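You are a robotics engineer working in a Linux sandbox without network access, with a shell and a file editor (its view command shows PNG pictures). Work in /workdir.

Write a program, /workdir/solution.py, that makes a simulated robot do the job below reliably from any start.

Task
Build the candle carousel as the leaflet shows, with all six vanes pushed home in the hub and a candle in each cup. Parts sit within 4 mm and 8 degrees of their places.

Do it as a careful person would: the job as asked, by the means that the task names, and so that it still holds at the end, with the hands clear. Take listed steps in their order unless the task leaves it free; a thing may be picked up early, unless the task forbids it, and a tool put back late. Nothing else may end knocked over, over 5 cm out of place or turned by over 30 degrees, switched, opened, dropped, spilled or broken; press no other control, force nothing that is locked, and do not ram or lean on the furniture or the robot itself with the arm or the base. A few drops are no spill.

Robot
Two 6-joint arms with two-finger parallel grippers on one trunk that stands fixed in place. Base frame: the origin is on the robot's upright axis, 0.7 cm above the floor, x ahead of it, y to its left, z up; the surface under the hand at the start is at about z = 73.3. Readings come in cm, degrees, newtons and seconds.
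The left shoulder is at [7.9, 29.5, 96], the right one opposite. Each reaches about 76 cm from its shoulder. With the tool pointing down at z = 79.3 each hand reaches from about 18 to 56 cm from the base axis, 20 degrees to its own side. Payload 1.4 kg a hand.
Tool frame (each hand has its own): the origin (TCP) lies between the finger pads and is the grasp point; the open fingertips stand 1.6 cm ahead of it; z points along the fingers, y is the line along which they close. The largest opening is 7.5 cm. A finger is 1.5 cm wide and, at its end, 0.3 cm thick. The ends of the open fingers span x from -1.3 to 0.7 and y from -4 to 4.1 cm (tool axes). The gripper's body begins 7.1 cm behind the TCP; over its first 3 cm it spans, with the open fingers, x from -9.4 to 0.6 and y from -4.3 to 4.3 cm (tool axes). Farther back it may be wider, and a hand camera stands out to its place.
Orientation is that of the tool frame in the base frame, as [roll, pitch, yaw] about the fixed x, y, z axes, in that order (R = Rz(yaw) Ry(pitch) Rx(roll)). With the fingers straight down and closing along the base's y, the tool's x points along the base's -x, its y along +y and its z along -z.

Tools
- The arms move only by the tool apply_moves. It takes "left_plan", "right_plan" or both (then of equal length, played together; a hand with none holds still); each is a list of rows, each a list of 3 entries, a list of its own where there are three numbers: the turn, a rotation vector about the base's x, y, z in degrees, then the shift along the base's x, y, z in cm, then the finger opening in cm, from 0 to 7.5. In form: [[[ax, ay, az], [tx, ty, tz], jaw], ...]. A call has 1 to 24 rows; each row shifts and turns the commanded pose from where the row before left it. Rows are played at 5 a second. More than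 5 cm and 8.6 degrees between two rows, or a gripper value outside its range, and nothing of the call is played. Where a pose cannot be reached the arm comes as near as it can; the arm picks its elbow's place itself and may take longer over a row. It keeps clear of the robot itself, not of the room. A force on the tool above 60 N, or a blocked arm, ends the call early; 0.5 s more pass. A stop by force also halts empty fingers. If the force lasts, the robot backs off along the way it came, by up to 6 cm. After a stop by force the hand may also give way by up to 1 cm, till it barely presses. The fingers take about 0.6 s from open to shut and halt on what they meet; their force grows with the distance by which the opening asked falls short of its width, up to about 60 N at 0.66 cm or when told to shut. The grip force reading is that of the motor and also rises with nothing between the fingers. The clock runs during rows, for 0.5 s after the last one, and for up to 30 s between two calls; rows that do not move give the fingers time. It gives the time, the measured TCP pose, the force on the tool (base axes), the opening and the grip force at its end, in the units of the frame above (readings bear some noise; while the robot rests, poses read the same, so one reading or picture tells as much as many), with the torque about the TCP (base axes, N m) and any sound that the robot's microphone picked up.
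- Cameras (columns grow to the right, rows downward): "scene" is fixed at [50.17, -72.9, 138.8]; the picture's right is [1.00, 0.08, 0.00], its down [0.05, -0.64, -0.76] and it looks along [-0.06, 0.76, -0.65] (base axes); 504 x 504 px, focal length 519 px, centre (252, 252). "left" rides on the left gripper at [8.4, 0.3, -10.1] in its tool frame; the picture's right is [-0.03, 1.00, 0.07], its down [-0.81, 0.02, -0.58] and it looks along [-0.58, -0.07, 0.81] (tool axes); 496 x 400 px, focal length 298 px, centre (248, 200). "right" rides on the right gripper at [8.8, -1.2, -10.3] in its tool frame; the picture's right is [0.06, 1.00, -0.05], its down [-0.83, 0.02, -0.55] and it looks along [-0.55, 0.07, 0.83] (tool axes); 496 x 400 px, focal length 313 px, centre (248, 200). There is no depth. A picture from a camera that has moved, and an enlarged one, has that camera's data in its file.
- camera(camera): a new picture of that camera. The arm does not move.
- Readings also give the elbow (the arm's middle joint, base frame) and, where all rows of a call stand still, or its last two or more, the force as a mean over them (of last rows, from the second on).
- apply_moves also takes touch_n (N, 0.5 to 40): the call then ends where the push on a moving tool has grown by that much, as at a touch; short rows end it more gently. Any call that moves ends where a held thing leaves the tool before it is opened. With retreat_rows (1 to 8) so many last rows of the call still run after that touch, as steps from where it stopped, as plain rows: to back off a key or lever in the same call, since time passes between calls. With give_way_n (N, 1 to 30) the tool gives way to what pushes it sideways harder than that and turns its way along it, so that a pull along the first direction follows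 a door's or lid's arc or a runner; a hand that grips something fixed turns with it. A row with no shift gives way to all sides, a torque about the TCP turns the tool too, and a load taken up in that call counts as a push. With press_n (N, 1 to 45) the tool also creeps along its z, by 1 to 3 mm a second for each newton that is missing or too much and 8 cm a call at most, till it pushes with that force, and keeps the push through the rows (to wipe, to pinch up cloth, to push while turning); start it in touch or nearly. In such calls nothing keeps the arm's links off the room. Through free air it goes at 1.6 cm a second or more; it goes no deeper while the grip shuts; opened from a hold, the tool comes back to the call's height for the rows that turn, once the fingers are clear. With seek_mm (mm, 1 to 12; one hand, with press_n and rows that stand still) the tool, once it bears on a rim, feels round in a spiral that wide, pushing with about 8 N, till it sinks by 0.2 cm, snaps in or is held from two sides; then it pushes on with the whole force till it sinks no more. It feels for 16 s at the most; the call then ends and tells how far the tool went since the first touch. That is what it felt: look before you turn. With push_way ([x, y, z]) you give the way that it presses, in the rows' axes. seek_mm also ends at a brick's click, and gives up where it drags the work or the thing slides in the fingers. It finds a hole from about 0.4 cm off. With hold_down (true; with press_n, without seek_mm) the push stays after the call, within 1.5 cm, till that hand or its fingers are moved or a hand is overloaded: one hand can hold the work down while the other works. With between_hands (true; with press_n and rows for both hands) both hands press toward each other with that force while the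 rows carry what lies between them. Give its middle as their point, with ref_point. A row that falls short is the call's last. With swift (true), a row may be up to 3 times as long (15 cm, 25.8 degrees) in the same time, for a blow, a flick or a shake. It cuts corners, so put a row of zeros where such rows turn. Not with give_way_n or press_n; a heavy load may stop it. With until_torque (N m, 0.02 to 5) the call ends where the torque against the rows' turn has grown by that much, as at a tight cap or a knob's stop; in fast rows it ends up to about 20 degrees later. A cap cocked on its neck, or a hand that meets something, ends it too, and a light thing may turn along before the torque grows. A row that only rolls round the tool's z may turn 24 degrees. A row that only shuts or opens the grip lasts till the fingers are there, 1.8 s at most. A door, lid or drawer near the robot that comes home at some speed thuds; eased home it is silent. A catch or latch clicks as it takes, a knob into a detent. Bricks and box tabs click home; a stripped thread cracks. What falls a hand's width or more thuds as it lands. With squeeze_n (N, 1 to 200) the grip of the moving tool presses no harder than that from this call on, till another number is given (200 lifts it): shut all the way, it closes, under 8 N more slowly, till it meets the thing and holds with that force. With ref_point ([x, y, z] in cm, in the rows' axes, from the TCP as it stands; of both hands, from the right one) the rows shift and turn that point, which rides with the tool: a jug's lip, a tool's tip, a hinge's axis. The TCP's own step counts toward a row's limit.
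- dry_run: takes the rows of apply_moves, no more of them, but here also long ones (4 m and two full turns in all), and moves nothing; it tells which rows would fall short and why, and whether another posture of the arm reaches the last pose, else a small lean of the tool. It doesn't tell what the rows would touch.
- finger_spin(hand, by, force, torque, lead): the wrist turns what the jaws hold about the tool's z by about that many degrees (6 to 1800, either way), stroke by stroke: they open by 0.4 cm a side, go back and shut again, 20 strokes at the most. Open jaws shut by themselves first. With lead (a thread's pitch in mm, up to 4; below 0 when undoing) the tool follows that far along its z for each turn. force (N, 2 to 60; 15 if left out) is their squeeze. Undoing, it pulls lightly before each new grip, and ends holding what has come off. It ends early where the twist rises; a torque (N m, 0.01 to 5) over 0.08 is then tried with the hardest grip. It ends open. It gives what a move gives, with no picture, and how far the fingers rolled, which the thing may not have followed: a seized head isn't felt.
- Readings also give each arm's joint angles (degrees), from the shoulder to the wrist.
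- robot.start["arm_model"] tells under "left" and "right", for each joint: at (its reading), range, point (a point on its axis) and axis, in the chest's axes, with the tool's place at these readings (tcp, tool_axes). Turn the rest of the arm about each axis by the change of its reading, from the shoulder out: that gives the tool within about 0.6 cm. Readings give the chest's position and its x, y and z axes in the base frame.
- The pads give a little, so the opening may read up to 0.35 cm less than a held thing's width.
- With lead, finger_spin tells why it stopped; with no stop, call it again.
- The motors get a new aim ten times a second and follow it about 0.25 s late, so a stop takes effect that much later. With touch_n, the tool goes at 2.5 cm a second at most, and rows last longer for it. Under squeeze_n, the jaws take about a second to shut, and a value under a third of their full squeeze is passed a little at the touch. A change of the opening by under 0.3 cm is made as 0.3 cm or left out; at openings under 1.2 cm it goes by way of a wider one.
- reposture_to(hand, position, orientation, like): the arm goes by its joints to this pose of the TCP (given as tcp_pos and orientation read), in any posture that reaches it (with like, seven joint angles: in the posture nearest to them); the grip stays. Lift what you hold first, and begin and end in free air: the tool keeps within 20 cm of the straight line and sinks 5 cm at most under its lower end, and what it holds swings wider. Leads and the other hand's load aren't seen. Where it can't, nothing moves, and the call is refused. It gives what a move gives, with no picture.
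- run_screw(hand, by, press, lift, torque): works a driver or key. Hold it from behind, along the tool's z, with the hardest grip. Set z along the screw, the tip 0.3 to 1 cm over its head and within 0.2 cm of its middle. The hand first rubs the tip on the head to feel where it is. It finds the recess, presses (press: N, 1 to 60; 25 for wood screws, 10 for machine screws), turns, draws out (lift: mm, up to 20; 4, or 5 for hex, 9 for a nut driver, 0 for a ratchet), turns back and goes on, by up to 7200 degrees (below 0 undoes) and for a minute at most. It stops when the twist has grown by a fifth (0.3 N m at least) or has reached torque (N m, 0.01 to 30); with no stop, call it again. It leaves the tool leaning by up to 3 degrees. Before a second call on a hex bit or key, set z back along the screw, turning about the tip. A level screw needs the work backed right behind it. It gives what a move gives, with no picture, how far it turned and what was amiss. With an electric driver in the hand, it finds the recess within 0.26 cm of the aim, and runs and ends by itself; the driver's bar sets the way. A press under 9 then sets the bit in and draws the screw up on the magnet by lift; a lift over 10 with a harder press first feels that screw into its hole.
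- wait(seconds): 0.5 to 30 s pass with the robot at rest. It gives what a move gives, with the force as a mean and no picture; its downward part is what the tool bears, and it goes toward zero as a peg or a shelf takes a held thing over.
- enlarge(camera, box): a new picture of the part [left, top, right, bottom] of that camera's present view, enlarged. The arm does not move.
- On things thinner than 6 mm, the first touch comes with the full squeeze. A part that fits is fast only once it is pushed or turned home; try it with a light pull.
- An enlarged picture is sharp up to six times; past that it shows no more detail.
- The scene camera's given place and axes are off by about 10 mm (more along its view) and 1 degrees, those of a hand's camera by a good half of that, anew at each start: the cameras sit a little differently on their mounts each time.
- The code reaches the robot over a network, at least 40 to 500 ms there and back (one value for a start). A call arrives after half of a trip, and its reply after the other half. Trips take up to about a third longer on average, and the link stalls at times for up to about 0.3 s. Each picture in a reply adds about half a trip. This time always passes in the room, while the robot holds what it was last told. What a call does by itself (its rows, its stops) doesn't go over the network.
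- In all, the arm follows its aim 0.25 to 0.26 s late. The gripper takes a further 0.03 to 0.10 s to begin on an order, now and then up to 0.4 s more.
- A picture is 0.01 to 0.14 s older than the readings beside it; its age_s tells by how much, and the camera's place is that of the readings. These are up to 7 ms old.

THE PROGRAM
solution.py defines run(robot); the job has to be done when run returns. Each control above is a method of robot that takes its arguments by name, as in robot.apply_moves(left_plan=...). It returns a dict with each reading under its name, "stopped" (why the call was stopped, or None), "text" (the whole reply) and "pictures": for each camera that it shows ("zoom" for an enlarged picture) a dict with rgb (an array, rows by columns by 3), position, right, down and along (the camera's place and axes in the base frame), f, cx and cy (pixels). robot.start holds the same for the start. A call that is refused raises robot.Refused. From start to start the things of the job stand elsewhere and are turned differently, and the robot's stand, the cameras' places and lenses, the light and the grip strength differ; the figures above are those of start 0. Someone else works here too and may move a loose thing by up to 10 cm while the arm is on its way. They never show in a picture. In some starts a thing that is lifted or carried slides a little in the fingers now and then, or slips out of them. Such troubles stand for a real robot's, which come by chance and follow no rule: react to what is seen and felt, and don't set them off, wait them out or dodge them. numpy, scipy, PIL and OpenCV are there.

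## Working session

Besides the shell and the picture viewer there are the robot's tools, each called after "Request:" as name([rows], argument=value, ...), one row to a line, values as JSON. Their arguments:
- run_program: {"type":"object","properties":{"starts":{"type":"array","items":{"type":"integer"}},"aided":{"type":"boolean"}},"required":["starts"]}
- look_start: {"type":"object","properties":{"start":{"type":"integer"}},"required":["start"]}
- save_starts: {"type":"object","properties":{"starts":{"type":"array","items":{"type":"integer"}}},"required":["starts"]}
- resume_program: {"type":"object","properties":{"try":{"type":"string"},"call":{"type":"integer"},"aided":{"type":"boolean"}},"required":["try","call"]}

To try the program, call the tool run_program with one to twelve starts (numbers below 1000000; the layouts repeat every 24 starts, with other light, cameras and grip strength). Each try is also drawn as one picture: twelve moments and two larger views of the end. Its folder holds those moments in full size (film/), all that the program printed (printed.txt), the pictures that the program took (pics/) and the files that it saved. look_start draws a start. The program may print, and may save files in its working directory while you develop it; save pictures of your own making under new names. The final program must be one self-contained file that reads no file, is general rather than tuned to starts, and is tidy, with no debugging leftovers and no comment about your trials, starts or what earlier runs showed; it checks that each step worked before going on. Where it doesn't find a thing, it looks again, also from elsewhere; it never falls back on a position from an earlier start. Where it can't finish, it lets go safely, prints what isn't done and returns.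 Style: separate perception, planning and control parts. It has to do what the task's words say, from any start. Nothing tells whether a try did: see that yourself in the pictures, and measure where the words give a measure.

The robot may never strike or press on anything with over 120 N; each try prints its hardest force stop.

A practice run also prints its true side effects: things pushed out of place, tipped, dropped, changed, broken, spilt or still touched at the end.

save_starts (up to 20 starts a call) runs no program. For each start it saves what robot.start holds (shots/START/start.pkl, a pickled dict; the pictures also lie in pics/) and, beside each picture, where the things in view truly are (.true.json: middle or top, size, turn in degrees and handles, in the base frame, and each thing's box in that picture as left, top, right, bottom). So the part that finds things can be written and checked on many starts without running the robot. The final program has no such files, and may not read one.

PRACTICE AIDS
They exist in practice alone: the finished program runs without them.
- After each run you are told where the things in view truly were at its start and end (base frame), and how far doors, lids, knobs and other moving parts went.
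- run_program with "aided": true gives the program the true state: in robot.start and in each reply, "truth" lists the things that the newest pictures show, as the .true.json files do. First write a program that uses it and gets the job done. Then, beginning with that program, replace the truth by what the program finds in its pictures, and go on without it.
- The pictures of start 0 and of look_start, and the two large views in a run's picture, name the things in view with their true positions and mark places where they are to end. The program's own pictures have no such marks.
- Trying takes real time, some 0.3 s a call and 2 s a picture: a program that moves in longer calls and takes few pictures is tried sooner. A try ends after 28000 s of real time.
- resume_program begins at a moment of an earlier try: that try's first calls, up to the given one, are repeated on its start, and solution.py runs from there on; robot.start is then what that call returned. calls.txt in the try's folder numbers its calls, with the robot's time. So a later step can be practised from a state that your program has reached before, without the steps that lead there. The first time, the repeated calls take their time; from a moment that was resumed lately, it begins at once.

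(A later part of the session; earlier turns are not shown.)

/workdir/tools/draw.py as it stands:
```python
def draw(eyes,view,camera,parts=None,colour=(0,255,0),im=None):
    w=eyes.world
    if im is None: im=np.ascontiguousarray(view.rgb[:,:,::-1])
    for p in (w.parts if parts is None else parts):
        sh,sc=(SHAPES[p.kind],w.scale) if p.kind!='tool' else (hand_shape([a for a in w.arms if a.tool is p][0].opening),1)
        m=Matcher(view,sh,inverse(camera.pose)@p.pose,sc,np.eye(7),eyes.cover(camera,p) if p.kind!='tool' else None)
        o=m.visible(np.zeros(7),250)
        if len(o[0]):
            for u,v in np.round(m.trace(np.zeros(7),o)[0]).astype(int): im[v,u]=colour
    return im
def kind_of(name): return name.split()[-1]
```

```bash
cd /workdir && cat tools/mk.sh tools/dev.py exp/whole.py; cat tools/sm.sh tools/lg.sh tools/ov.sh tools/sub.py tools/common.py; ls runs | tail -30; nproc
```

```text
#!/bin/bash
# usage: mk.sh watchdog_seconds experiment.py  -> dev solution.py
cd /workdir; mkdir -p build; f=build/sol_$(date +%H%M%S).py
cat src/*.py tools/dev.py $2 > $f; python -m py_compile $f || exit 1
(echo "WATCH=$1"; cat tools/watchdog.py; cat <<F
import os,sys,types
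os.environ['OMP_NUM_THREADS']=os.environ['OPENBLAS_NUM_THREADS']='1'
m=types.ModuleType('sol'); sys.modules['sol']=m
exec(compile(open('/workdir/$f').read(),'/workdir/$f','exec'),m.__dict__)
run=m.devrun
F
) > solution.py
cp $f build/last.py
# dev harness: exec'd after the sources inside module 'sol'
import pickle, time, os, sys, traceback
np.set_printoptions(precision=2,suppress=True,linewidth=220)
exec(open('/workdir/tools/draw.py').read())
LOG=open('log.txt','w',buffering=1); T0=time.time(); os.makedirs('o',exist_ok=True); os.makedirs('ck',exist_ok=True)
class G: credits=[]; dump=0.62; fit=None; n=0; truth=None; last=None; view=None; job=None; wait=0; saved=0; width={}; mock=None
def log(*a): print('%d %ds'%(G.n,time.time()-T0),*a,file=LOG)
class Proxy:
    def __init__(s,r): s.__dict__['r']=r
    def __reduce__(s): return (getproxy,())
    def __getattr__(s,k):
        v=getattr(s.r,k)
        if k in('start','Refused'): return v
        def f(**kw):
            t=time.time(); r=v(**kw); G.n+=1; G.wait+=time.time()-t
            if r.get('truth'):
                G.truth=[t for t in G.truth or [] if not any(u['name']==t['name'] and length(np.subtract(u['centre'],t['centre']))<1 for u in r['truth'])]+r['truth']
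            if k=='dry_run' and 'short' in r['text']: log('  TEXT dry',r['text'])
            if k=='apply_moves':
                G.last=r
                extra=[l for l in r['text'].split('\n') if l and not l.startswith(('time','left_','right_','chest','left joints','right joints','stops so far'))]
                if extra or r['stopped']: log('  TEXT',r['stopped'],extra)
            return r
        return f
def getproxy(): return G.proxy
def hook(cls,name):
    def deco(f):
        old=getattr(cls,name) if isinstance(cls,type) else cls[name]
        new=lambda *a,**k: f(old,*a,**k)
        setattr(cls,name,new) if isinstance(cls,type) else cls.__setitem__(name,new)
    return deco
def flush():
    if G.view: cv2.imwrite('o/%04d_%s.jpg'%tuple(G.view[:2]),G.view[3],[1,88]); G.view=None
@hook(Matcher,'best')
def _(old,s,*a,**k):
    G.fit=old(s,*a,**k); G.prior=s.relative; G.credits=G.credits[-9:]+[round(float(G.fit.credit),2) if G.fit else 0]; return G.fit
@hook(Eyes,'match')
def _(old,s,view,cam,part,*a,**k):
    pk=None if G.mock else pickle.dumps((s.world,cam,part)); G.fit=None
    r=old(s,view,cam,part,*a,**k); f=G.fit
    if f and f.support>=25 and (f.merit<G.dump and (part.kind=='tool' or f.relative[2,3]<30)): pickle.dump((pk,dict(png=cv2.imencode('.png',view.rgb)[1],f=view.f,cx=view.centre[0]+.5,cy=view.centre[1]+.5)),open('ck/m%04d_%s.pkl'%(G.n,part.kind),'wb'))
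    if not G.view or G.view[2] is not view: flush(); G.view=[G.n,cam.kind,view,np.ascontiguousarray(view.rgb[:,:,::-1])]
    draw(s,view,cam,[part],(0,255,0) if r else (255,0,255),G.view[3])
    if f: log('    see',cam.kind,part.kind,r,'q%.2f n%d s%.0f'%(f.quality,f.support,f.surprise),gap(G.prior,f.relative))
    return r
@hook(Eyes,'discover')
def _(old,s,view,cam,*a,**k):
    pickle.dump((s.world,dict(rgb=view.rgb,f=view.f,cx=view.centre[0]+.5,cy=view.centre[1]+.5),cam,a,k),open('ck/disc%04d.pkl'%G.n,'wb'))
    r=old(s,view,cam,*a,**k); log('discover',cam.kind,len(s.world.parts),'missing',[k for k in LOOKS for _ in range(LOOKS[k].count-len(s.world.of_kind(k)))]); return r
@hook(Eyes,'locate_camera')
def _(old,s,arm,views):
    m=arm.camera.local; r=old(s,arm,views); log('mount',arm.side,gap(m,arm.camera.local),'q%.2f'%G.fit.quality); return r
@hook(Servo,'steer')
def _(old,s,goal,point,w,*a,**k):
    e=lambda: gap(s.arm.tool.pose@shift(*point),goal@shift(*point)); e0=e(); n=G.n; r=old(s,goal,point,w,*a,**k)
    log('   steer',G.n-n,r,'%.1f->%.1f'%(length(w@e0),length(w@e())),e()); return r
@hook(Servo,'glide')
def _(old,s,qs,*a,**k):
    r=old(s,qs,*a,**k); log('   glide',s.arm.side,len(qs),s.arm.tool.pose[:3,3],'q',s.arm.q.round(),'err',qs[-1]-s.arm.q); return r
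@hook(Servo,'grip')
def _(old,s,o,**k):
    r=old(s,o,**k); log('   grip',round(o,2),s.arm.opening,G.last[s.arm.side+'_grasp_force']); return r
@hook(Hands,'close_on')
def _(old,s,arm,part,g,*a,**k):
    G.width[arm]=g.width; T=part.pose@g.local; log(' TAKE',arm.side,part.kind,s.world.middle(part),'cost %.1f'%g.cost,'tilt %.0f'%angle_between(T[:3,2],-Z),'yaw %.0f'%(heading(T[:3,1])-90),np.array(g.hold.spot),g.pinch); return old(s,arm,part,g,*a,**k)
@hook(globals(),'plan_fetch')
def _(old,*a):
    t=time.time(); r=old(*a); log(' PLAN %.1f'%r.cost,r.arm.side,'relay',r.relay and r.relay.hold.spot,'%.1fs'%(time.time()-t)); return r
@hook(Eyes,'regain')
def _(old,s,view,cam,part,*a,**k):
    f=G.fit; p=part.pose; r=old(s,view,cam,part,*a,**k); log('    regain',cam.kind,part.kind,r,'from %.2f'%f.merit if f else '',gap(p,part.pose) if r else ''); G.fit=G.fit if r else f; return r
@hook(Eyes,'vet')
def _(old,s,cam,part):
    G.fit=None; r=old(s,cam,part); log('    vet',cam.kind,part.kind,part in s.world.parts,'lying'*bool(abs(part.pose[2,2])<.5),G.credits[-2:]); return r
@hook(World,'forget')
def _(old,s,part):
    log('  FORGET',part.kind,s.middle(part)); return old(s,part)
@hook(Job,'step')
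def _(old,s):
    seat=s.next_seat(); checkpoint(s,'before '+(seat.kind if seat else 'end'))
    try: return old(s)
    except Trouble as t: log('TROUBLE',t,[f.name for f in traceback.extract_tb(t.__traceback__) if f.name!='_']); raise
@hook(Job,'take_stock')
def _(old,s,thorough):
    checkpoint(s,'stock')
    try: return old(s,thorough)
    except Trouble as t: log('TROUBLE',t,[f.name for f in traceback.extract_tb(t.__traceback__) if f.name!='_']); raise
def whole(robot,resume=None,stock=False):
    j=begin(robot,resume)
    if not resume: j.wake(); j.survey(); truth_check(j)
    if stock: j.take_stock(False)
    j.build(); j.withdraw(); u=[s.kind for s in j.seats if not s.done]; log('RESULT',u or 'built'); print(u or 'built')
def report(s,what,part,h):
    log('  *',part.kind,what,gap(h,part.pose),'base',s.world.base.local[:2,3],'F',G.last['left_ft_force'],G.last['right_ft_force'])
Hands.report=report
Frame.astray=False; Arm.flex=np.zeros(6); Arm.grasp=None; Job.vane_force=8; Job.straightenings=0
def checkpoint(job,tag,extra=None):
    if G.mock: return log('CHECKPOINT',tag)
    for e in job.eyes.lenses.values(): e.__dict__.pop('halved',None)
    lenses=job.eyes.lenses; job.eyes.lenses={k:dict(rgb=v.rgb,f=v.f,cx=v.centre[0]+.5,cy=v.centre[1]+.5) for k,v in lenses.items()}
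    pickle.dump((job,extra),open('ck/%04d.pkl'%G.n,'wb')); job.eyes.lenses=lenses; log('CHECKPOINT',tag,'scale %.4f'%job.world.scale)
def truth_check(job):
    out=[]
    for p in job.world.parts:
        c=[np.array(x['centre'])-job.world.middle(p) for x in G.truth or [] if kind_of(x['name'])==p.kind]
        if c: out.append('%s%s'%(p.kind[:2],min(c,key=length).round(1)))
    log('truth-est',' '.join(out))
def begin(robot,resume=None):
    G.proxy=Proxy(robot)
    if resume:
        G.job,extra=pickle.load(open('/workdir/runs/%s/ck/%04d.pkl'%resume,'rb')); G.n=resume[1]
        G.job.eyes.lenses={k:View(v) for k,v in G.job.eyes.lenses.items()}; G.extra=extra
        for a in G.job.world.arms: a.outward=np.sign(a.kinematics.shoulder[1])
        G.job.world.__dict__.setdefault('tried',[])
        for a,b in zip(G.job.seats,leaflet()): a.lock,a.sway=b.lock,b.sway
        G.last={'left_ft_force':0,'right_ft_force':0}
    else: G.job=Job(G.proxy)
    return G.job
def devrun(robot):
    try: experiment(robot)
    except Exception: log(traceback.format_exc()); print(traceback.format_exc()[-300:])
    flush(); log('END cpu %.0f wait %.0f'%(time.process_time(),G.wait))
def experiment(robot):
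    whole(robot)
#!/bin/bash
# usage: sm.sh run from to : one line per step
awk -v a=${2:-0} -v b=${3:-99999} '$1>=a && $1<=b' /workdir/runs/$1/log.txt | grep -E "\* [a-z]+ (pushed|released)|TROUBLE|TAKE|CHECKPOINT before|grip 0 |RESULT|FORGET|TEXT" | sed -E 's/^([0-9]+) [0-9]+s +/\1 /; s/\[.(step|take_stock).*//; s/ +/ /g; s/\[ /[/g; s/ \]/]/g; s/^[0-9]+ \* [a-z]+ pushed ([0-9]+) \[([-0-9.]+) .*/\1N:\2/; s/\] \[.*/]/; s/^[0-9]+ \* [a-z]+ released/rel/; s/^([0-9]+) CHECKPOINT before ([a-z]+).*/--\1 \2/; s/cost [0-9.]+ //; s/ (yaw -?[0-9]+) .*/ \1/; s/^[0-9]+ grip 0 ([0-9.]+) .*/g\1/; s/TAKE (.)[a-z]+ /\1:/; s/\.[0-9]+([] ].*tilt)/\1/; s/\.[0-9]+([] ].*tilt)/\1/; s/ tilt / t/; s/ yaw / y/' | tr '\n' ';' | sed 's/--/\n/g' | cut -c1-420; echo
#!/bin/bash
# usage: lg.sh run from to [regex-exclude]   compact log between call numbers
awk -v a=$2 -v b=$3 '$1>=a && $1<=b' /workdir/runs/$1/log.txt | sed -E 's/^([0-9]+) [0-9]+s +/\1 /; s/ base \[[^]]*\] F.*//; s/ +/ /g; s/\[ /[/g; s/ \]/]/g; s/ err \[.*//' | grep -vE "${4:-^$}" | cut -c1-170
#!/bin/bash
# usage: ov.sh run cols scale call... -> /tmp/m.png
r=$1; c=$2; s=$3; shift 3; fs=""; for n in "$@"; do fs="$fs $(ls /workdir/runs/$r/o/$(printf %04d $n)_*.jpg | head -1)"; done
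python /workdir/tools/mont.py /tmp/m.png $c $s $fs
def sub(p,a,b,n=1):
    p='/workdir/'+p; s=open(p).read(); assert a in s,(p,a); open(p,'w').write(s.replace(a,b) if n==0 else s.replace(a,b,n))
def cut(p,a,b,new):
    """replace from marker a up to (not including) marker b (None = end)"""
    p='/workdir/'+p; s=open(p).read(); i=s.index(a); k=len(s) if b is None else s.index(b,i); open(p,'w').write(s[:i]+new+s[k:])
import glob,sys,pickle,json,time
for _f in sorted(glob.glob('/workdir/src/*.py')): exec(compile(open(_f).read(),_f,'exec'))
sys.path.insert(0,'/workdir/tools'); from mont import mont
np.set_printoptions(precision=2,suppress=True,linewidth=200)
exec(open('/workdir/tools/draw.py').read())

import types
_m=types.ModuleType('sol'); _m.__dict__.update(globals()); _m.getproxy=lambda: None; sys.modules['sol']=_m
def load(run,call=None):
    f='/workdir/runs/%s/ck/%04d.pkl'%(run,call) if call is not None else sorted(glob.glob('/workdir/runs/%s/ck/0*.pkl'%run))[0]
    j=pickle.load(open(f,'rb'))[0]; j.eyes.lenses={k:View(v) for k,v in j.eyes.lenses.items()}; return j
def loadm(f):
    pk,v=pickle.load(open(f,'rb')); w,cam,part=pickle.loads(pk); v['rgb']=cv2.imdecode(v['png'],1); e=Eyes.__new__(Eyes); e.world=w
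    return e,View(v),cam,part
def loadd(f):
    w,v,cam,a,k=pickle.load(open(f,'rb')); e=Eyes.__new__(Eyes); e.world=w
    return e,View(v),cam
029_start14
029_start15
029_start16
029_start17
029_start18
029_start19
029_start20
029_start21
029_start22
029_start23
030_start12
030_start13
030_start14
030_start15
030_start16
030_start17
031_start13
032_start0
032_start11
032_start12
032_start17
032_start18
032_start19
032_start20
032_start21
032_start22
032_start23
032_start4
032_start7
mock
2
```

```bash
cd /workdir && cat tools/mocks.sh tools/plans.sh tools/vanes.py; cat tools/mock.py | head -150; ls tools
```

```text
#!/bin/bash
# usage: mocks.sh run/ [run/call ...]  : whole job on the kinematic mock from checkpoints
cd /workdir; cat src/*.py tools/dev.py exp/m1.py > build/mock.py
export OMP_NUM_THREADS=1 OPENBLAS_NUM_THREADS=1
printf '%s\n' "$@" | xargs -P2 -I{} bash -c 'CK={} timeout 280 python tools/mock.py /workdir/build/mock.py 2>&1 | sort | uniq -c | tr -s " \n" " " | cut -c1-400 | sed "s#^#{}#"; echo' | grep .
#!/bin/bash
for s in "$@"; do echo -n "$s: "; grep -h "PLAN" /tmp/mock/${s%/*}/log.txt | cut -d' ' -f5- | sed -E 's/relay //; s/None //;s/\(9.4, 0, 0\) /B/; s/\(.*\) /R/; s/left /l/; s/right /r/; s/\.[0-9]//g'| tr '\n' ';'; echo; done
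exec(open('/workdir/tools/common.py').read())
run=sys.argv[1]; kind=sys.argv[2]
j=load(run,int(sys.argv[3]) if len(sys.argv)>3 else None); w=j.world
print(run,w.base.pose[:3,3],'board',w.board.pose[:3,3],heading(w.board.pose[:3,0]))
for part in w.loose(kind):
    out=[]
    for arm in w.arms:
      best=(np.inf,)
      for hold in HOLDS[kind]:
        for g in hold.grasps(kind,w.scale,(1.3,0.7)):
                c,gg=plan_pick(cache(lambda o: Space(w,arm,o,None))(g.opening),part,g)
                if c+g.cost<best[0]: T=part.pose@gg.local; best=(float(round(c+g.cost,1)),hold.spot,round(angle_between(T[:3,2],-Z)),round(heading(T[:3,1])-90))
      out.append(best)
    print(w.middle(part),heading(part.pose[:3,0]).round(),part.pose[2,:3],out)
# offline smoke test: perfect kinematic robot, perception always "sees" the estimate. usage: mock.py build/sol.py
import sys,types,os,numpy as np
d='/tmp/mock/'+os.environ.get('CK','x/').split('/')[0]; os.makedirs(d,exist_ok=True); os.chdir(d)
m=types.ModuleType('sol'); sys.modules['sol']=m; f=sys.argv[1]
exec(compile(open(f).read(),f,'exec'),m.__dict__)
class Mock:
    class Refused(Exception): pass
    rows=0; pics=0; T={}
    def dry_run(s,**k): return {'text':'every row is in reach'}
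    def camera(s,**k): return {'truth':[{'name':'x'}]}
    def apply_moves(s,**k):
        j=m.G.job; r={'text':'','stopped':None}; Mock.rows+=len(k.get('left_plan') or k['right_plan'])+4
        for a in j.world.arms:
            q,o=a.q,a.opening; sv=j.servos[a]
            if a.side+'_plan' in k:
                T=s.T.get(a.side,a.kinematics.forward(a.q+sv.slack))
                c=a.kinematics.solve(sv.sent)-sv.slack-a.flex/m.FLEX; q=c; o=k[a.side+'_plan'][-1][2]
                if o==0: o=m.G.width.get(a,1)
            r[a.side+'_joint angles']=np.insert(q*a.SIGNS[a.side]+(0,0,0,0,90,0),2,0); r[a.side+'_grip_width']=o; r[a.side+'_ft_force']=[0,0,0]; r[a.side+'_grasp_force']=0
        return r
def snap(*a,**k): Mock.pics+=1; return 1
m.Eyes.snap=snap; m.Eyes.match=lambda *a,**k: True; m.Eyes.discover=lambda *a,**k: []; m.Eyes.panorama=snap; m.Eyes.find_turns=lambda *a: None; m.Eyes.regain=lambda *a,**k: True
m.G.mock=Mock; m.devrun(Mock()); print('rows',Mock.rows,'pics',Mock.pics)
cams.py
common.py
dev.py
devarm.py
draw.py
fit2.py
fitdims.py
fitfinger.py
hues.py
kin1.py
kin2.py
lg.sh
mk.sh
mock.py
mocks.sh
mont.py
ov.sh
params.py
plans.sh
pre.py
sm.sh
sub.py
tab.py
testdet.py
vanes.py
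view.py
watchdog.py
```

```bash
cd /workdir && for s in 0 11; do echo "== $s"; tools/sm.sh 032_start$s 0; done
```

```text
== 0
93 FORGET post [18.79 19.91 83.07];
103 turntable;103 l:turntable [54 23 83.15] t20 y-11;g0.47;3N:0.;9N:0.01;rel [0.01 0.01 0.09];
180 candle;180 l:candle [28 45 75.72] t18 y74;g1.56;199 TROUBLE the candle can't be seated as it is held ;
201 candle;214 TROUBLE there is no way to grasp a candle ;214 FORGET candle [40.9 -7.57 77.28];
220 candle;220 r:candle [41 -7 76.64] t35 y36;g1.56;3N:0.02;9N:0.04;rel [0.01 0.03 1.58];
285 candle;285 l:candle [42 38 76.48] t15 y-47;g1.56;3N:-0.13;9N:-0.1;rel [0.1 0.01 1.06];
367 candle;367 l:candle [44 35 76.43] t20 y11;g1.56;3N:-0.06;9N:-0.06;rel [0. 0.01 1.07];
431 candle;431 l:candle [47 37 76.45] t35 y9;g1.56;3N:-0.08;9N:-0.08;rel [0.02 0.02 0.85];
481 post;481 l:post [53 35 81.98] t20 y-2;g1.44;3N:-0.01;9N:-0.01;rel [-0. 0.02 0.22];
546 post;546 l:post [52 41 81.93] t20 y-2;g1.44;3N:0.02;9N:0.;rel [-0. 0.03 0.11];
602 bridge;602 l:bridge [27 27 73.76] t25 y-81;g2.38;3N:0.03;9N:0.03;rel [0.01 0.07 0.72];
681 hub;681 l:hub [35 26 76.25] t25 y-6;g1.33;3N:-0.02;9N:0.;rel [0.02 0.02 0.18];
734 vane;734 r:vane [56 -10 75.8] t25 y-265;g1.01;754 l:vane [41 -11. 87] t69 y-77;g0.08;783 r:hub [47 6 94.15] t65 y28;g4.76;8N:0.36;14N:-0.;20N:-0.;rel [-0.05 0.03 0.47];
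840 vane;840 r:vane [49 -24 75.88] t5 y-265;845 TROUBLE the vane has moved ;
845 vane;845 r:vane [60 -29 74.65] t24 y-32;850 TROUBLE the vane has moved ;
850 vane;850 r:vane [31 -5 74.04] t15 y84;871 TROUBLE the fingers do not get to the vane ;
884 vane;884 r:vane [38 -34 74.55] t7 y-93;889 TROUBLE the vane is not where it was ;889 FORGET vane [38.68 -34.76 74.55];
903 vane;903 r:vane [37 -15 74.82] t10 y3;g0.94;929 l:vane [28 27 89.33] t36 y32;g0.08;952 r:hub [47 6 94.21] t65 y1;g4.76;8N:0.65;14N:0.03;20N:0.02;rel [0.07 0.01 0.77];
1015 vane;1015 r:vane [58 -30 74.73] t24 y-33;g0.94;1040 l:vane [41 -22 87.85] t66 y-95;g0.08;1066 r:hub [47 6 94.39] t65 y0;g4.76;8N:0.76;14N:-0.01;20N:-0.;rel [0.04 0.02 1.43];
1142 vane;1142 r:vane [47 -24 76.01] t15 y-266;g0.94;1165 l:vane [33 -21 87.9] t68 y-99;g0.08;1194 r:hub [46 6 94.38] t69 y0;g4.72;8N:0.95;14N:0.29;20N:0.05;26N:0.04;rel [0. 0.02 0.91];
1262 vane;1262 r:vane [30 -5 74.16] t20 y-269;g0.0;1282 TROUBLE the fingers did not close on the vane ;
1286 vane;1286 r:vane [37 -34 74.7] t5 y-77;g0.94;1305 l:vane [33 -21 87.17] t75 y-86;g0.08;1334 r:hub [46 6 94.53] t69 y1;g4.72;8N:0.25;14N:-0.;20N:-0.;rel [0.03 0.01 1.12];
1396 vane;1396 r:vane [30 -5 74.18] t20 y-269;g0.0;1416 TROUBLE the fingers did not close on the vane ;
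1420 vane;1420 l:vane [30 -5 74.18] t3 y-87;1449 TROUBLE the fingers do not get to the vane ;
1452 vane;1452 r:vane [30 -5 74.14] t21 y-264;g0.0;1480 TROUBLE the fingers did not close on the vane ;
1494 vane;1494 r:vane [30 -5 74.16] t20 y-84;1515 TROUBLE the fingers do not get to the vane ;
1518 vane;1518 l:vane [30 -5 74.13] t25 y-83;1544 TROUBLE the fingers do not get to the vane ;
1547 vane;1547 r:vane [30 -5 74.15] t40 y-264;1574 TROUBLE the fingers do not get to the vane ;
1587 vane;1587 r:vane [30 -5 74.22] t14 y-264;g0.94;1606 l:vane [29 14 89.2] t34 y4;g0.08;1628 r:hub [46 6. 94] t70 y-0;g4.76;8N:0.86;14N:0.01;20N:0.02;rel [0.03 0.01 0.73];
1699 end;1714 r:hub [47 6 94.45] t66 y60;1720 TROUBLE the hub is not where it was ;
1733 end;1745 RESULT built;

== 11
37 FORGET candle [57.74 5.86 76.47];
72 turntable;72 l:turntable [52 22 84.53] t30 y-10;g0.47;3N:0.;9N:0.02;rel [0.01 0.01 0.18];
122 candle;122 r:candle [35 33 77.63] t55 y61;g1.6;3N:0.52;9N:0.02;14N:0.03;rel [-0. 0.01 1.51];
187 candle;187 l:candle [31 41 77.18] t25 y1;g1.6;3N:0.48;9N:-0.25;14N:-0.23;rel [-0.01 0.01 1.01];
251 candle;251 l:candle [61 25 77.55] t31 y49;g1.6;3N:0.45;9N:0.01;14N:0.03;rel [0.02 0.01 1.13];
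312 candle;312 l:candle [64 18 75.25] t35 y3;g1.64;339 r:candle [44 -2 88.25] t70 y58;364 TROUBLE the fingers do not get to the candle ;
368 candle;375 r:candle [36 -14 88.5] t66 y52;406 TROUBLE the fingers do not get to the candle ;
410 candle;417 r:candle [44 -26 88.54] t66 y53;442 TROUBLE the fingers do not get to the candle ;
449 turntable;456 TROUBLE there is no way to grasp a turntable ;456 FORGET candle [36.38 -9.49 76.08];
463 turntable;463 r:turntable [49 0. 87] t37 y33;470 TROUBLE the turntable has moved ;
470 turntable;470 l:turntable [50 0 86.49] t35 y-42;g0.47;3N:0.02;9N:0.02;rel [-0.01 0.02 0.26];
503 candle;503 r:candle [43 5 77.49] t19 y71;512 TROUBLE the candle is not where it was ;512 FORGET candle [43.73 5.12 77.49];
518 candle;518 r:candle [35 -10 76.37] t27 y-33;g1.6;3N:0.3;9N:-0.02;14N:-0.03;rel [-0.01 0.03 0.65];
587 post;587 l:post [55 30 83.15] t37 y29;g1.51;3N:-0.04;9N:-0.02;rel [-0. 0.01 0.3];
660 post;660 l:post [55 30 83.34] t25 y-0;665 TROUBLE the post is not where it was ;667 FORGET post [55.65 30.24 83.34];
673 post;673 l:post [55 36 82.98] t26 y36;g1.53;3N:-0.02;9N:-0.01;rel [-0.01 0.03 0.21];
733 bridge;733 l:bridge [37 5 75.78] t45 y-94;g2.41;3N:0.03;9N:-0.;rel [0.03 0.13 0.77];
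804 hub;804 l:hub [43 17 77.61] t35 y2;g1.42;3N:-0.02;9N:-0.03;rel [-0.03 0.02 1.09];
859 vane;859 r:vane [47 -17 77.04] t25 y-268;g0.97;888 l:vane [26 -10 90.37] t43 y-110;g0.11;910 r:hub [50 0 96.04] t64 y26;g4.91;8N:0.03;14N:0.03;rel [-0.03 0.04 0.93];
965 vane;965 r:vane [58 -12 76.55] t14 y7;g0.95;999 l:vane [44 15 89.62] t51 y6;g0.11;1021 r:hub [49 1 96.11] t65 y0;g4.9;8N:0.04;14N:0.02;rel [-0.02 0.02 0.98];
1079 vane;1079 r:vane [33 -15 75.9] t4 y-48;g0.97;1097 l:vane [41 -21 87.93] t84 y-75;g0.11;1126 r:hub [49 1 96.09] t69 y0;g4.9;8N:0.08;14N:0.07;rel [-0.02 0.01 1.17];
1183 vane;1183 r:vane [36 -35 75.82] t3 y0;g0.97;1203 l:vane [41 -21 88.03] t82 y-77;g0.11;1234 r:hub [48 1 96.14] t70 y2;g4.91;8N:0.06;14N:0.05;rel [0. 0.01 0.48];
1290 vane;1290 r:vane [38 -25 75.91] t10 y-2;g0.97;1308 l:vane [29 3 88.3] t53 y41;g0.11;1330 r:hub [48 0 96.16] t71 y2;g4.9;8N:0.07;14N:0.06;rel [0. 0.02 0.27];
1391 vane;1391 r:vane [60 -31 75.76] t50 y32;1410 TROUBLE the fingers do not get to the vane ;
1413 vane;1413 r:vane [60 -32 75.93] t31 y32;g0.97;1444 l:vane [29 4 88.79] t51 y48;g0.11;1465 r:hub [48 0 96.16] t70 y1;g4.9;8N:0.06;14N:0.08;rel [0.02 0.01 0.49];
1522 end;1540 RESULT built;
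```

```bash
cd /workdir && tools/lg.sh 032_start0 180 220; echo; tools/lg.sh 032_start0 840 903
```

```text
180 see right base True q0.97 n344 s2 [-0.11 -0.03 0.01 0.1 -0.04 -0.05]
180 see right turntable True q0.84 n365 s1 [0.01 0.02 -0.04 0. -0.06 -0.12]
180 * turntable released [0.01 0.01 0.09] [-0.01 0.01 0.01 0.07 -0.06 0.]
180 CHECKPOINT before candle scale 0.9633
180 PLAN 2.3 left relay None 2.5s
180 TAKE left candle [28.75 45.83 75.72] cost 0.0 tilt 18 yaw 74 [0. 0. 3.3] [-0.33 0. 0.56]
184 glide left 2 [28.7 45.35 81.74] q [36. 6. 138. 18. 8. -38.]
185 see left candle True q0.98 n103 s10 [0.45 0.66 0.66 -1.87 0.74 1.46]
187 glide left 1 [28.31 46.03 78.28] q [36. 13. 140. 8. 11. -37.]
188 see left candle True q0.93 n100 s4 [0.02 0.15 -0.1 -0.15 -0.1 0.2]
190 glide left 1 [28.16 46.03 76.84] q [36. 15. 142. 4. 12. -38.]
192 steer 2 True 1.3->0.6 [-0.02 -0.1 -0. 0.08 0.39 0.07]
193 see left candle True q0.91 n100 s3 [0.11 0.02 -0.07 -0.12 0.19 0.07]
194 steer 1 True 1.0->0.7 [0.09 0.03 0.07 0.57 -0.03 0.06]
194 * tool grasping [-0.09 -0.03 -0.06 -0.57 0.03 -0.06]
195 grip 0 1.56 37.7
197 glide left 1 [28.33 46.12 80.41] q [36. 8. 139. 14. 11. -38.]
198 regain left candle True from 0.90 [-0.11 -0.22 0.21 0.86 -0.43 -0.37]
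199 see scene base True q0.99 n300 s1 [-0.01 -0.02 0.06 0.02 -0.05 -0.02]
199 TROUBLE the candle can't be seated as it is held ['step', 'fit_from_above']
199 CHECKPOINT stock scale 0.9627
200 regain left candle True from 0.98 [-0.01 -0.02 0.01 -0.03 0.23 3.37]
201 see scene base True q0.98 n301 s0 [0. 0. 0.01 0.02 -0.02 -0.]
201 CHECKPOINT before candle scale 0.9627
205 glide right 1 [24.17 -55.64 105.98] q [-52. -1. 88. 68. 1. -2.]
209 glide left 3 [40.53 -7.21 81.88] q [-47. 50. 69. 39. -0. -4.]
211 glide left 1 [40.73 -7.4 78.08] q [-47. 53. 72. 32. -0. -4.]
212 grip 3.28 3.28 0.0
214 glide left 1 [39.31 -6. 82.13] q [-47. 46. 76. 36. -0. -4.]
214 TROUBLE there is no way to grasp a candle ['step', 'fit_from_above', 'fetch', '<lambda>', 'plan_fetch']
214 CHECKPOINT stock scale 0.9627
214 FORGET candle [40.9 -7.57 77.28]
215 see scene base True q0.98 n291 s1 [0. 0. 0.01 0.02 -0.02 -0.]
219 see scene base True q0.96 n291 s0 [-0. -0. 0.01 0. 0.01 0.01]
219 see scene post True q0.79 n202 s0 [-0. -0. -0. 0.04 1.06 0.8]
219 see scene vane True q0.94 n178 s0 [-0. -0. 0.01 -0.03 -0.02 -0.02]
219 see scene vane True q0.92 n213 s0 [-0. -0. -0. 0. 0.04 -0.02]
219 see scene vane True q0.91 n178 s1 [0.01 0. 0. 0.01 -0.08 0.05]
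219 see scene vane True q0.91 n244 s0 [0. 0. 0.01 0.01 0.05 -0.04]
219 see scene vane True q0.85 n228 s0 [0. 0. 0.01 0.03 -0.04 0.02]
219 see scene vane True q0.87 n228 s0 [0. 0. 0.01 0.01 0. 0.04]
219 see scene candle True q0.99 n102 s1 [-0.01 -0. -0.02 -0.07 0.17 0.17]
219 see scene post True q0.83 n125 s3 [-0.09 -0.13 -0.18 0.12 2.42 1.17]
219 see scene candle True q0.98 n105 s0 [0. -0.01 -0.11 0.01 0.01 0.]
220 regain scene candle True [0.08 -0.59 0.54 -0.39 0.81 179.97]
220 vet scene candle True [0.97, 0.99]
220 discover scene 16 missing []
220 see scene board True q0.96 n251 s3 [-0. -0.01 0.01 -0.07 0.05 0.01]
220 CHECKPOINT before candle scale 0.9628
220 PLAN 1.7 right relay None 2.8s
220 TAKE right candle [41.1 -7.54 76.64] cost 0.2 tilt 35 yaw 36 [0. 0. 3.3] [-0.33 0. 0.56]

840 see right hub True q0.96 n184 s13 [-0.33 -0.1 0. 0.51 0.92 0.09]
840 see right vane True q0.95 n65 s11 [-0.05 0.02 0.04 -0.66 1.2 -0.02]
840 * vane released [-0.05 0.03 0.47] [0.03 -0.05 -0.01 0.17 -0.35 0.26]
840 CHECKPOINT before vane scale 0.9632
840 PLAN 10.0 right relay (9.4, 0, 0) 1.3s
840 TAKE right vane [49.09 -24.57 75.88] cost 0.0 tilt 5 yaw -265 [2.3 0. 0.] [-0.22 0. 0.84]
844 glide right 2 [48.65 -21.49 81.8] q [15. 48. 74. 58. 5. -79.]
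845 regain right vane True from 0.23 [-1.65 -0.48 -0.16 -0.62 0.22 -1.1]
845 see right vane True q0.84 n160 s6 [1.74 -0.34 0.05 0.53 -0.45 1.11]
845 TROUBLE the vane has moved ['step', 'fit_vane', 'fetch', 'pick_up', '<lambda>', 'close_on', 'check']
845 CHECKPOINT stock scale 0.9631
845 CHECKPOINT before vane scale 0.9631
845 PLAN 13.7 right relay (9.4, 0, 0) 7.7s
845 TAKE right vane [60.14 -29.38 74.65] cost 2.0 tilt 24 yaw -32 [2.3 0. 0.] [-0.06 0. 1.26]
849 glide right 2 [61.88 -32.02 81.] q [-5. 65. 46. 45. 4. 31.]
850 regain right vane True from 0.13 [-1.66 -0.83 -0.06 -0.93 0.07 -1.43]
850 see right vane True q0.83 n157 s5 [-1.51 -0.34 -1.13 -0.73 -1.53 -0.02]
850 TROUBLE the vane has moved ['step', 'fit_vane', 'fetch', 'pick_up', '<lambda>', 'close_on', 'check']
850 CHECKPOINT stock scale 0.9631
850 CHECKPOINT before vane scale 0.9631
850 PLAN 14.2 right relay (9.4, 0, 0) 9.1s
850 TAKE right vane [31.41 -5.69 74.04] cost 2.3 tilt 15 yaw 84 [2.3 0. 0.] [-0.06 0. 1.26]
854 glide right 2 [31.1 -9.39 80.29] q [38. 23. 119. 27. 12. -44.]
855 see right vane True q0.85 n222 s11 [0.02 -0.05 -0.05 0.48 5.94 -4.02]
857 glide right 1 [30.75 -9.65 76.32] q [38. 30. 121. 22. 13. -51.]
858 see right vane True q0.90 n213 s2 [-0.04 0.06 0.02 -0.28 -0.09 -0.1]
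860 glide right 1 [30.81 -9.61 75.91] q [38. 30. 120. 21. 13. -50.]
865 steer 5 False 4.6->4.1 [0.1 0.31 -0.6 0.28 -0.38 0.8]
866 see right vane True q0.88 n225 s9 [0.09 -0.16 0.02 0.15 0.12 0.15]
871 steer 5 False 4.5->4.6 [0.05 0.22 -0.73 -0.03 0.01 0.96]
871 * tool grasping [-0.05 -0.22 0.73 0.03 -0.01 -0.96]
871 TROUBLE the fingers do not get to the vane ['step', 'fit_vane', 'fetch', 'pick_up', '<lambda>', 'close_on']
871 CHECKPOINT stock scale 0.9633
873 glide right 1 [30.72 -10.65 80.91] q [36. 21. 120. 30. 13. -52.]
874 see scene base True q0.93 n311 s1 [0.03 -0.01 0.13 0.03 -0.2 -0.19]
878 glide left 1 [34.45 22.96 102.64] q [-7. -10. 105. 59. -22. 41.]
879 see left base True q0.94 n282 s3 [0.06 -0.1 -0.15 0.3 -0.06 -0.29]
880 regain left turntable True from 0.93 [-0.06 0.05 0.04 0.17 0.37 4.29]
880 regain left hub True from 0.67 [-0.06 0.07 0.01 -0.18 -0.31 -3.76]
880 see left turntable True q0.89 n292 s0 [-0. -0. 0. 0.01 0.01 -0.01]
880 see left candle True q0.97 n56 s1 [-0.03 0.04 -0. 0.07 -0.15 0.09]
880 see left candle True q1.00 n74 s0 [-0. -0.03 0.02 0.34 0. -0.24]
880 see left candle True q0.95 n73 s4 [-0.06 0.04 -0.08 0.43 -0.29 -0.37]
880 see left candle True q0.94 n67 s1 [0.03 -0.06 0.02 -0.24 0.49 0.64]
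880 see left post True q0.97 n107 s0 [0. -0.04 0. 0.82 -0.05 -0.17]
880 see left post True q0.96 n140 s0 [-0.02 0.02 -0. -0.13 -0.1 -0.24]
880 see left bridge True q0.96 n241 s0 [-0.02 0.02 -0. 0.27 0.11 -0.33]
880 see left hub True q0.90 n239 s0 [-0. 0. 0. -0.01 0.05 -0.02]
880 see left vane True q0.89 n202 s2 [0.02 0. -0.02 -1.48 -0.27 1.53]
882 glide right 1 [38.49 -10.65 102.08] q [25. 11. 85. 60. 20. -36.]
883 see right base True q0.92 n273 s2 [0.03 -0.2 0.02 0.17 0.15 -0.01]
884 regain right turntable True from 0.91 [-0.02 -0.08 0.05 0.31 -0.28 0.05]
884 regain right hub True from 0.58 [0.14 0.19 -0.18 -0.75 0.4 0.87]
884 see right turntable True q0.87 n278 s0 [0. 0. -0.01 -0.05 -0. -0.01]
884 see right candle True q0.93 n74 s1 [-0.02 -0.03 -0.01 0.03 -0.02 -0.43]
884 see right candle True q0.93 n42 s5 [0.07 0.1 -0. 0.57 0.12 -1.5]
884 see right candle True q0.95 n76 s5 [-0.04 -0.04 -0.02 0.28 0.44 -1.34]
884 see right candle True q0.90 n72 s3 [0.03 0.1 -0.04 0.33 -1.38 0.74]
884 see right post True q0.95 n142 s2 [-0.01 0.07 -0.01 0.4 0.78 -1.12]
884 see right post True q0.92 n100 s0 [-0. 0.02 0. 0.02 0.14 -0.29]
884 see right bridge True q0.94 n231 s2 [0.02 0. 0.04 0.39 -0.04 0.39]
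884 see right hub True q0.94 n269 s0 [-0. 0. 0.02 -0.05 -0.04 -0.04]
884 see right vane True q0.85 n124 s7 [-0.02 0.02 0.07 -1.1 -0.46 0.29]
884 * turntable inspected [True, True] [0.09 0.07 0.22] [0. 0. 0. 0. 0. 0.]
884 * candle inspected [True, True] [0.02 0.02 0.97] [0. 0. 0. 0. -0. -0.]
884 * candle inspected [True, True] [0.16 0.03 1.63] [0. 0. 0. 0. 0. -0.]
884 * candle inspected [True, True] [0.01 0.04 1.] [0. 0. 0. 0. -0. -0.]
884 * candle inspected [True, True] [0.03 0.03 1.35] [0. 0. 0. 0. -0. 0.]
884 * post inspected [True, True] [0.02 0. 0.11] [0. 0. 0. -0. 0. -0.]
884 * post inspected [True, True] [0.03 0.01 0.15] [0. 0. 0. 0. 0. 0.]
884 * bridge inspected [True, True] [0.03 0.07 1.27] [0. 0. 0. 0. -0. 0.]
884 * hub inspected [True, True] [-0.14 0.35 1.12] [0. 0. 0. -0. 0. 0.]
884 * vane inspected [True, True] [-0.04 0.01 2.33] [0. 0. 0. 0. 0. 0.]
884 CHECKPOINT before vane scale 0.9633
884 PLAN 14.4 right relay (9.4, 0, 0) 10.8s
884 TAKE right vane [38.68 -34.76 74.55] cost 2.8 tilt 7 yaw -93 [2.3 0. 0.] [0.03 0. 1.49]
888 glide right 1 [38.9 -37.92 80.04] q [-20. 37. 100. 50. 2. 73.]
889 regain right vane False from 0.17 
889 see right vane False q0.18 n185 s2 [0.55 0.13 0.13 0.21 1.89 -2.77]
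889 TROUBLE the vane is not where it was ['step', 'fit_vane', 'fetch', 'pick_up', '<lambda>', 'close_on', 'check']
889 CHECKPOINT stock scale 0.9633
889 FORGET vane [38.68 -34.76 74.55]
890 see scene base True q0.95 n317 s2 [-0.04 0.06 -0.01 0.03 0.04 -0.02]
894 see scene base True q0.91 n313 s1 [-0.01 0.01 0.03 0.02 0.01 0.]
894 see scene vane True q0.94 n113 s3 [0.13 -0.12 0.03 0.29 0.19 -0.]
894 see scene vane True q0.90 n223 s3 [-0.18 -0.06 0.09 0.45 0.07 -0.04]
894 see scene vane True q1.00 n27 s0 [0.04 -0.02 0.03 0.01 0.03 -0.01]
894 see scene vane False q0.18 n51 s1 [-0. -0. -0. 0.04 -0.01 -0.05]
895 regain scene vane True [-1.41 -0.2 0.26 0.31 0.83 -1.42]
895 vet scene vane True [0.88, 0.13]
895 discover scene 15 missing ['vane']
895 see scene board False q0.25 n269 s9 [-0.01 0. -0. -0.04 -0.09 -0.08]
899 glide left 1 [25.41 54.27 105.26] q [52. -0. 88. 68. -1. 2.]
901 glide right 1 [32.84 -32.7 96.16] q [-5. 12. 96. 72. 0. 4.]
902 see right base None q1.00 n14 s6 [-0.24 -0.46 0.27 0.27 -0.33 -0.37]
902 see right vane True q0.82 n214 s8 [-0.3 -0.36 0.05 0.34 -0.31 -0.08]
902 see right vane True q0.82 n217 s2 [-0.07 -0.06 0.05 0.12 0.16 0.18]
902 see right vane True q0.86 n91 s0 [-0.02 -0.04 -0.03 0.08 0.02 -0.03]
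902 see right vane True q0.84 n243 s1 [0.07 -0.13 0.15 -0.15 0.26 -0.15]
902 see right vane True q0.89 n209 s0 [-0. -0.03 0.08 -0.28 -0.21 0.09]
903 regain right vane True [0.01 -0.05 -0.23 -2.2 1.64 -0.57]
903 vet right vane True [0.94, 0.26]
903 discover right 16 missing []
903 see right board False q0.23 n174 s4 [-0.07 -0.01 -0.04 0.12 -0. -0.06]
903 CHECKPOINT before vane scale 0.9642
903 PLAN 14.6 right relay (9.4, 0, 0) 12.0s
903 TAKE right vane [37.29 -15.22 74.82] cost 3.3 tilt 10 yaw 3 [2.3 0. 0.] [0.03 0. 1.49]
```

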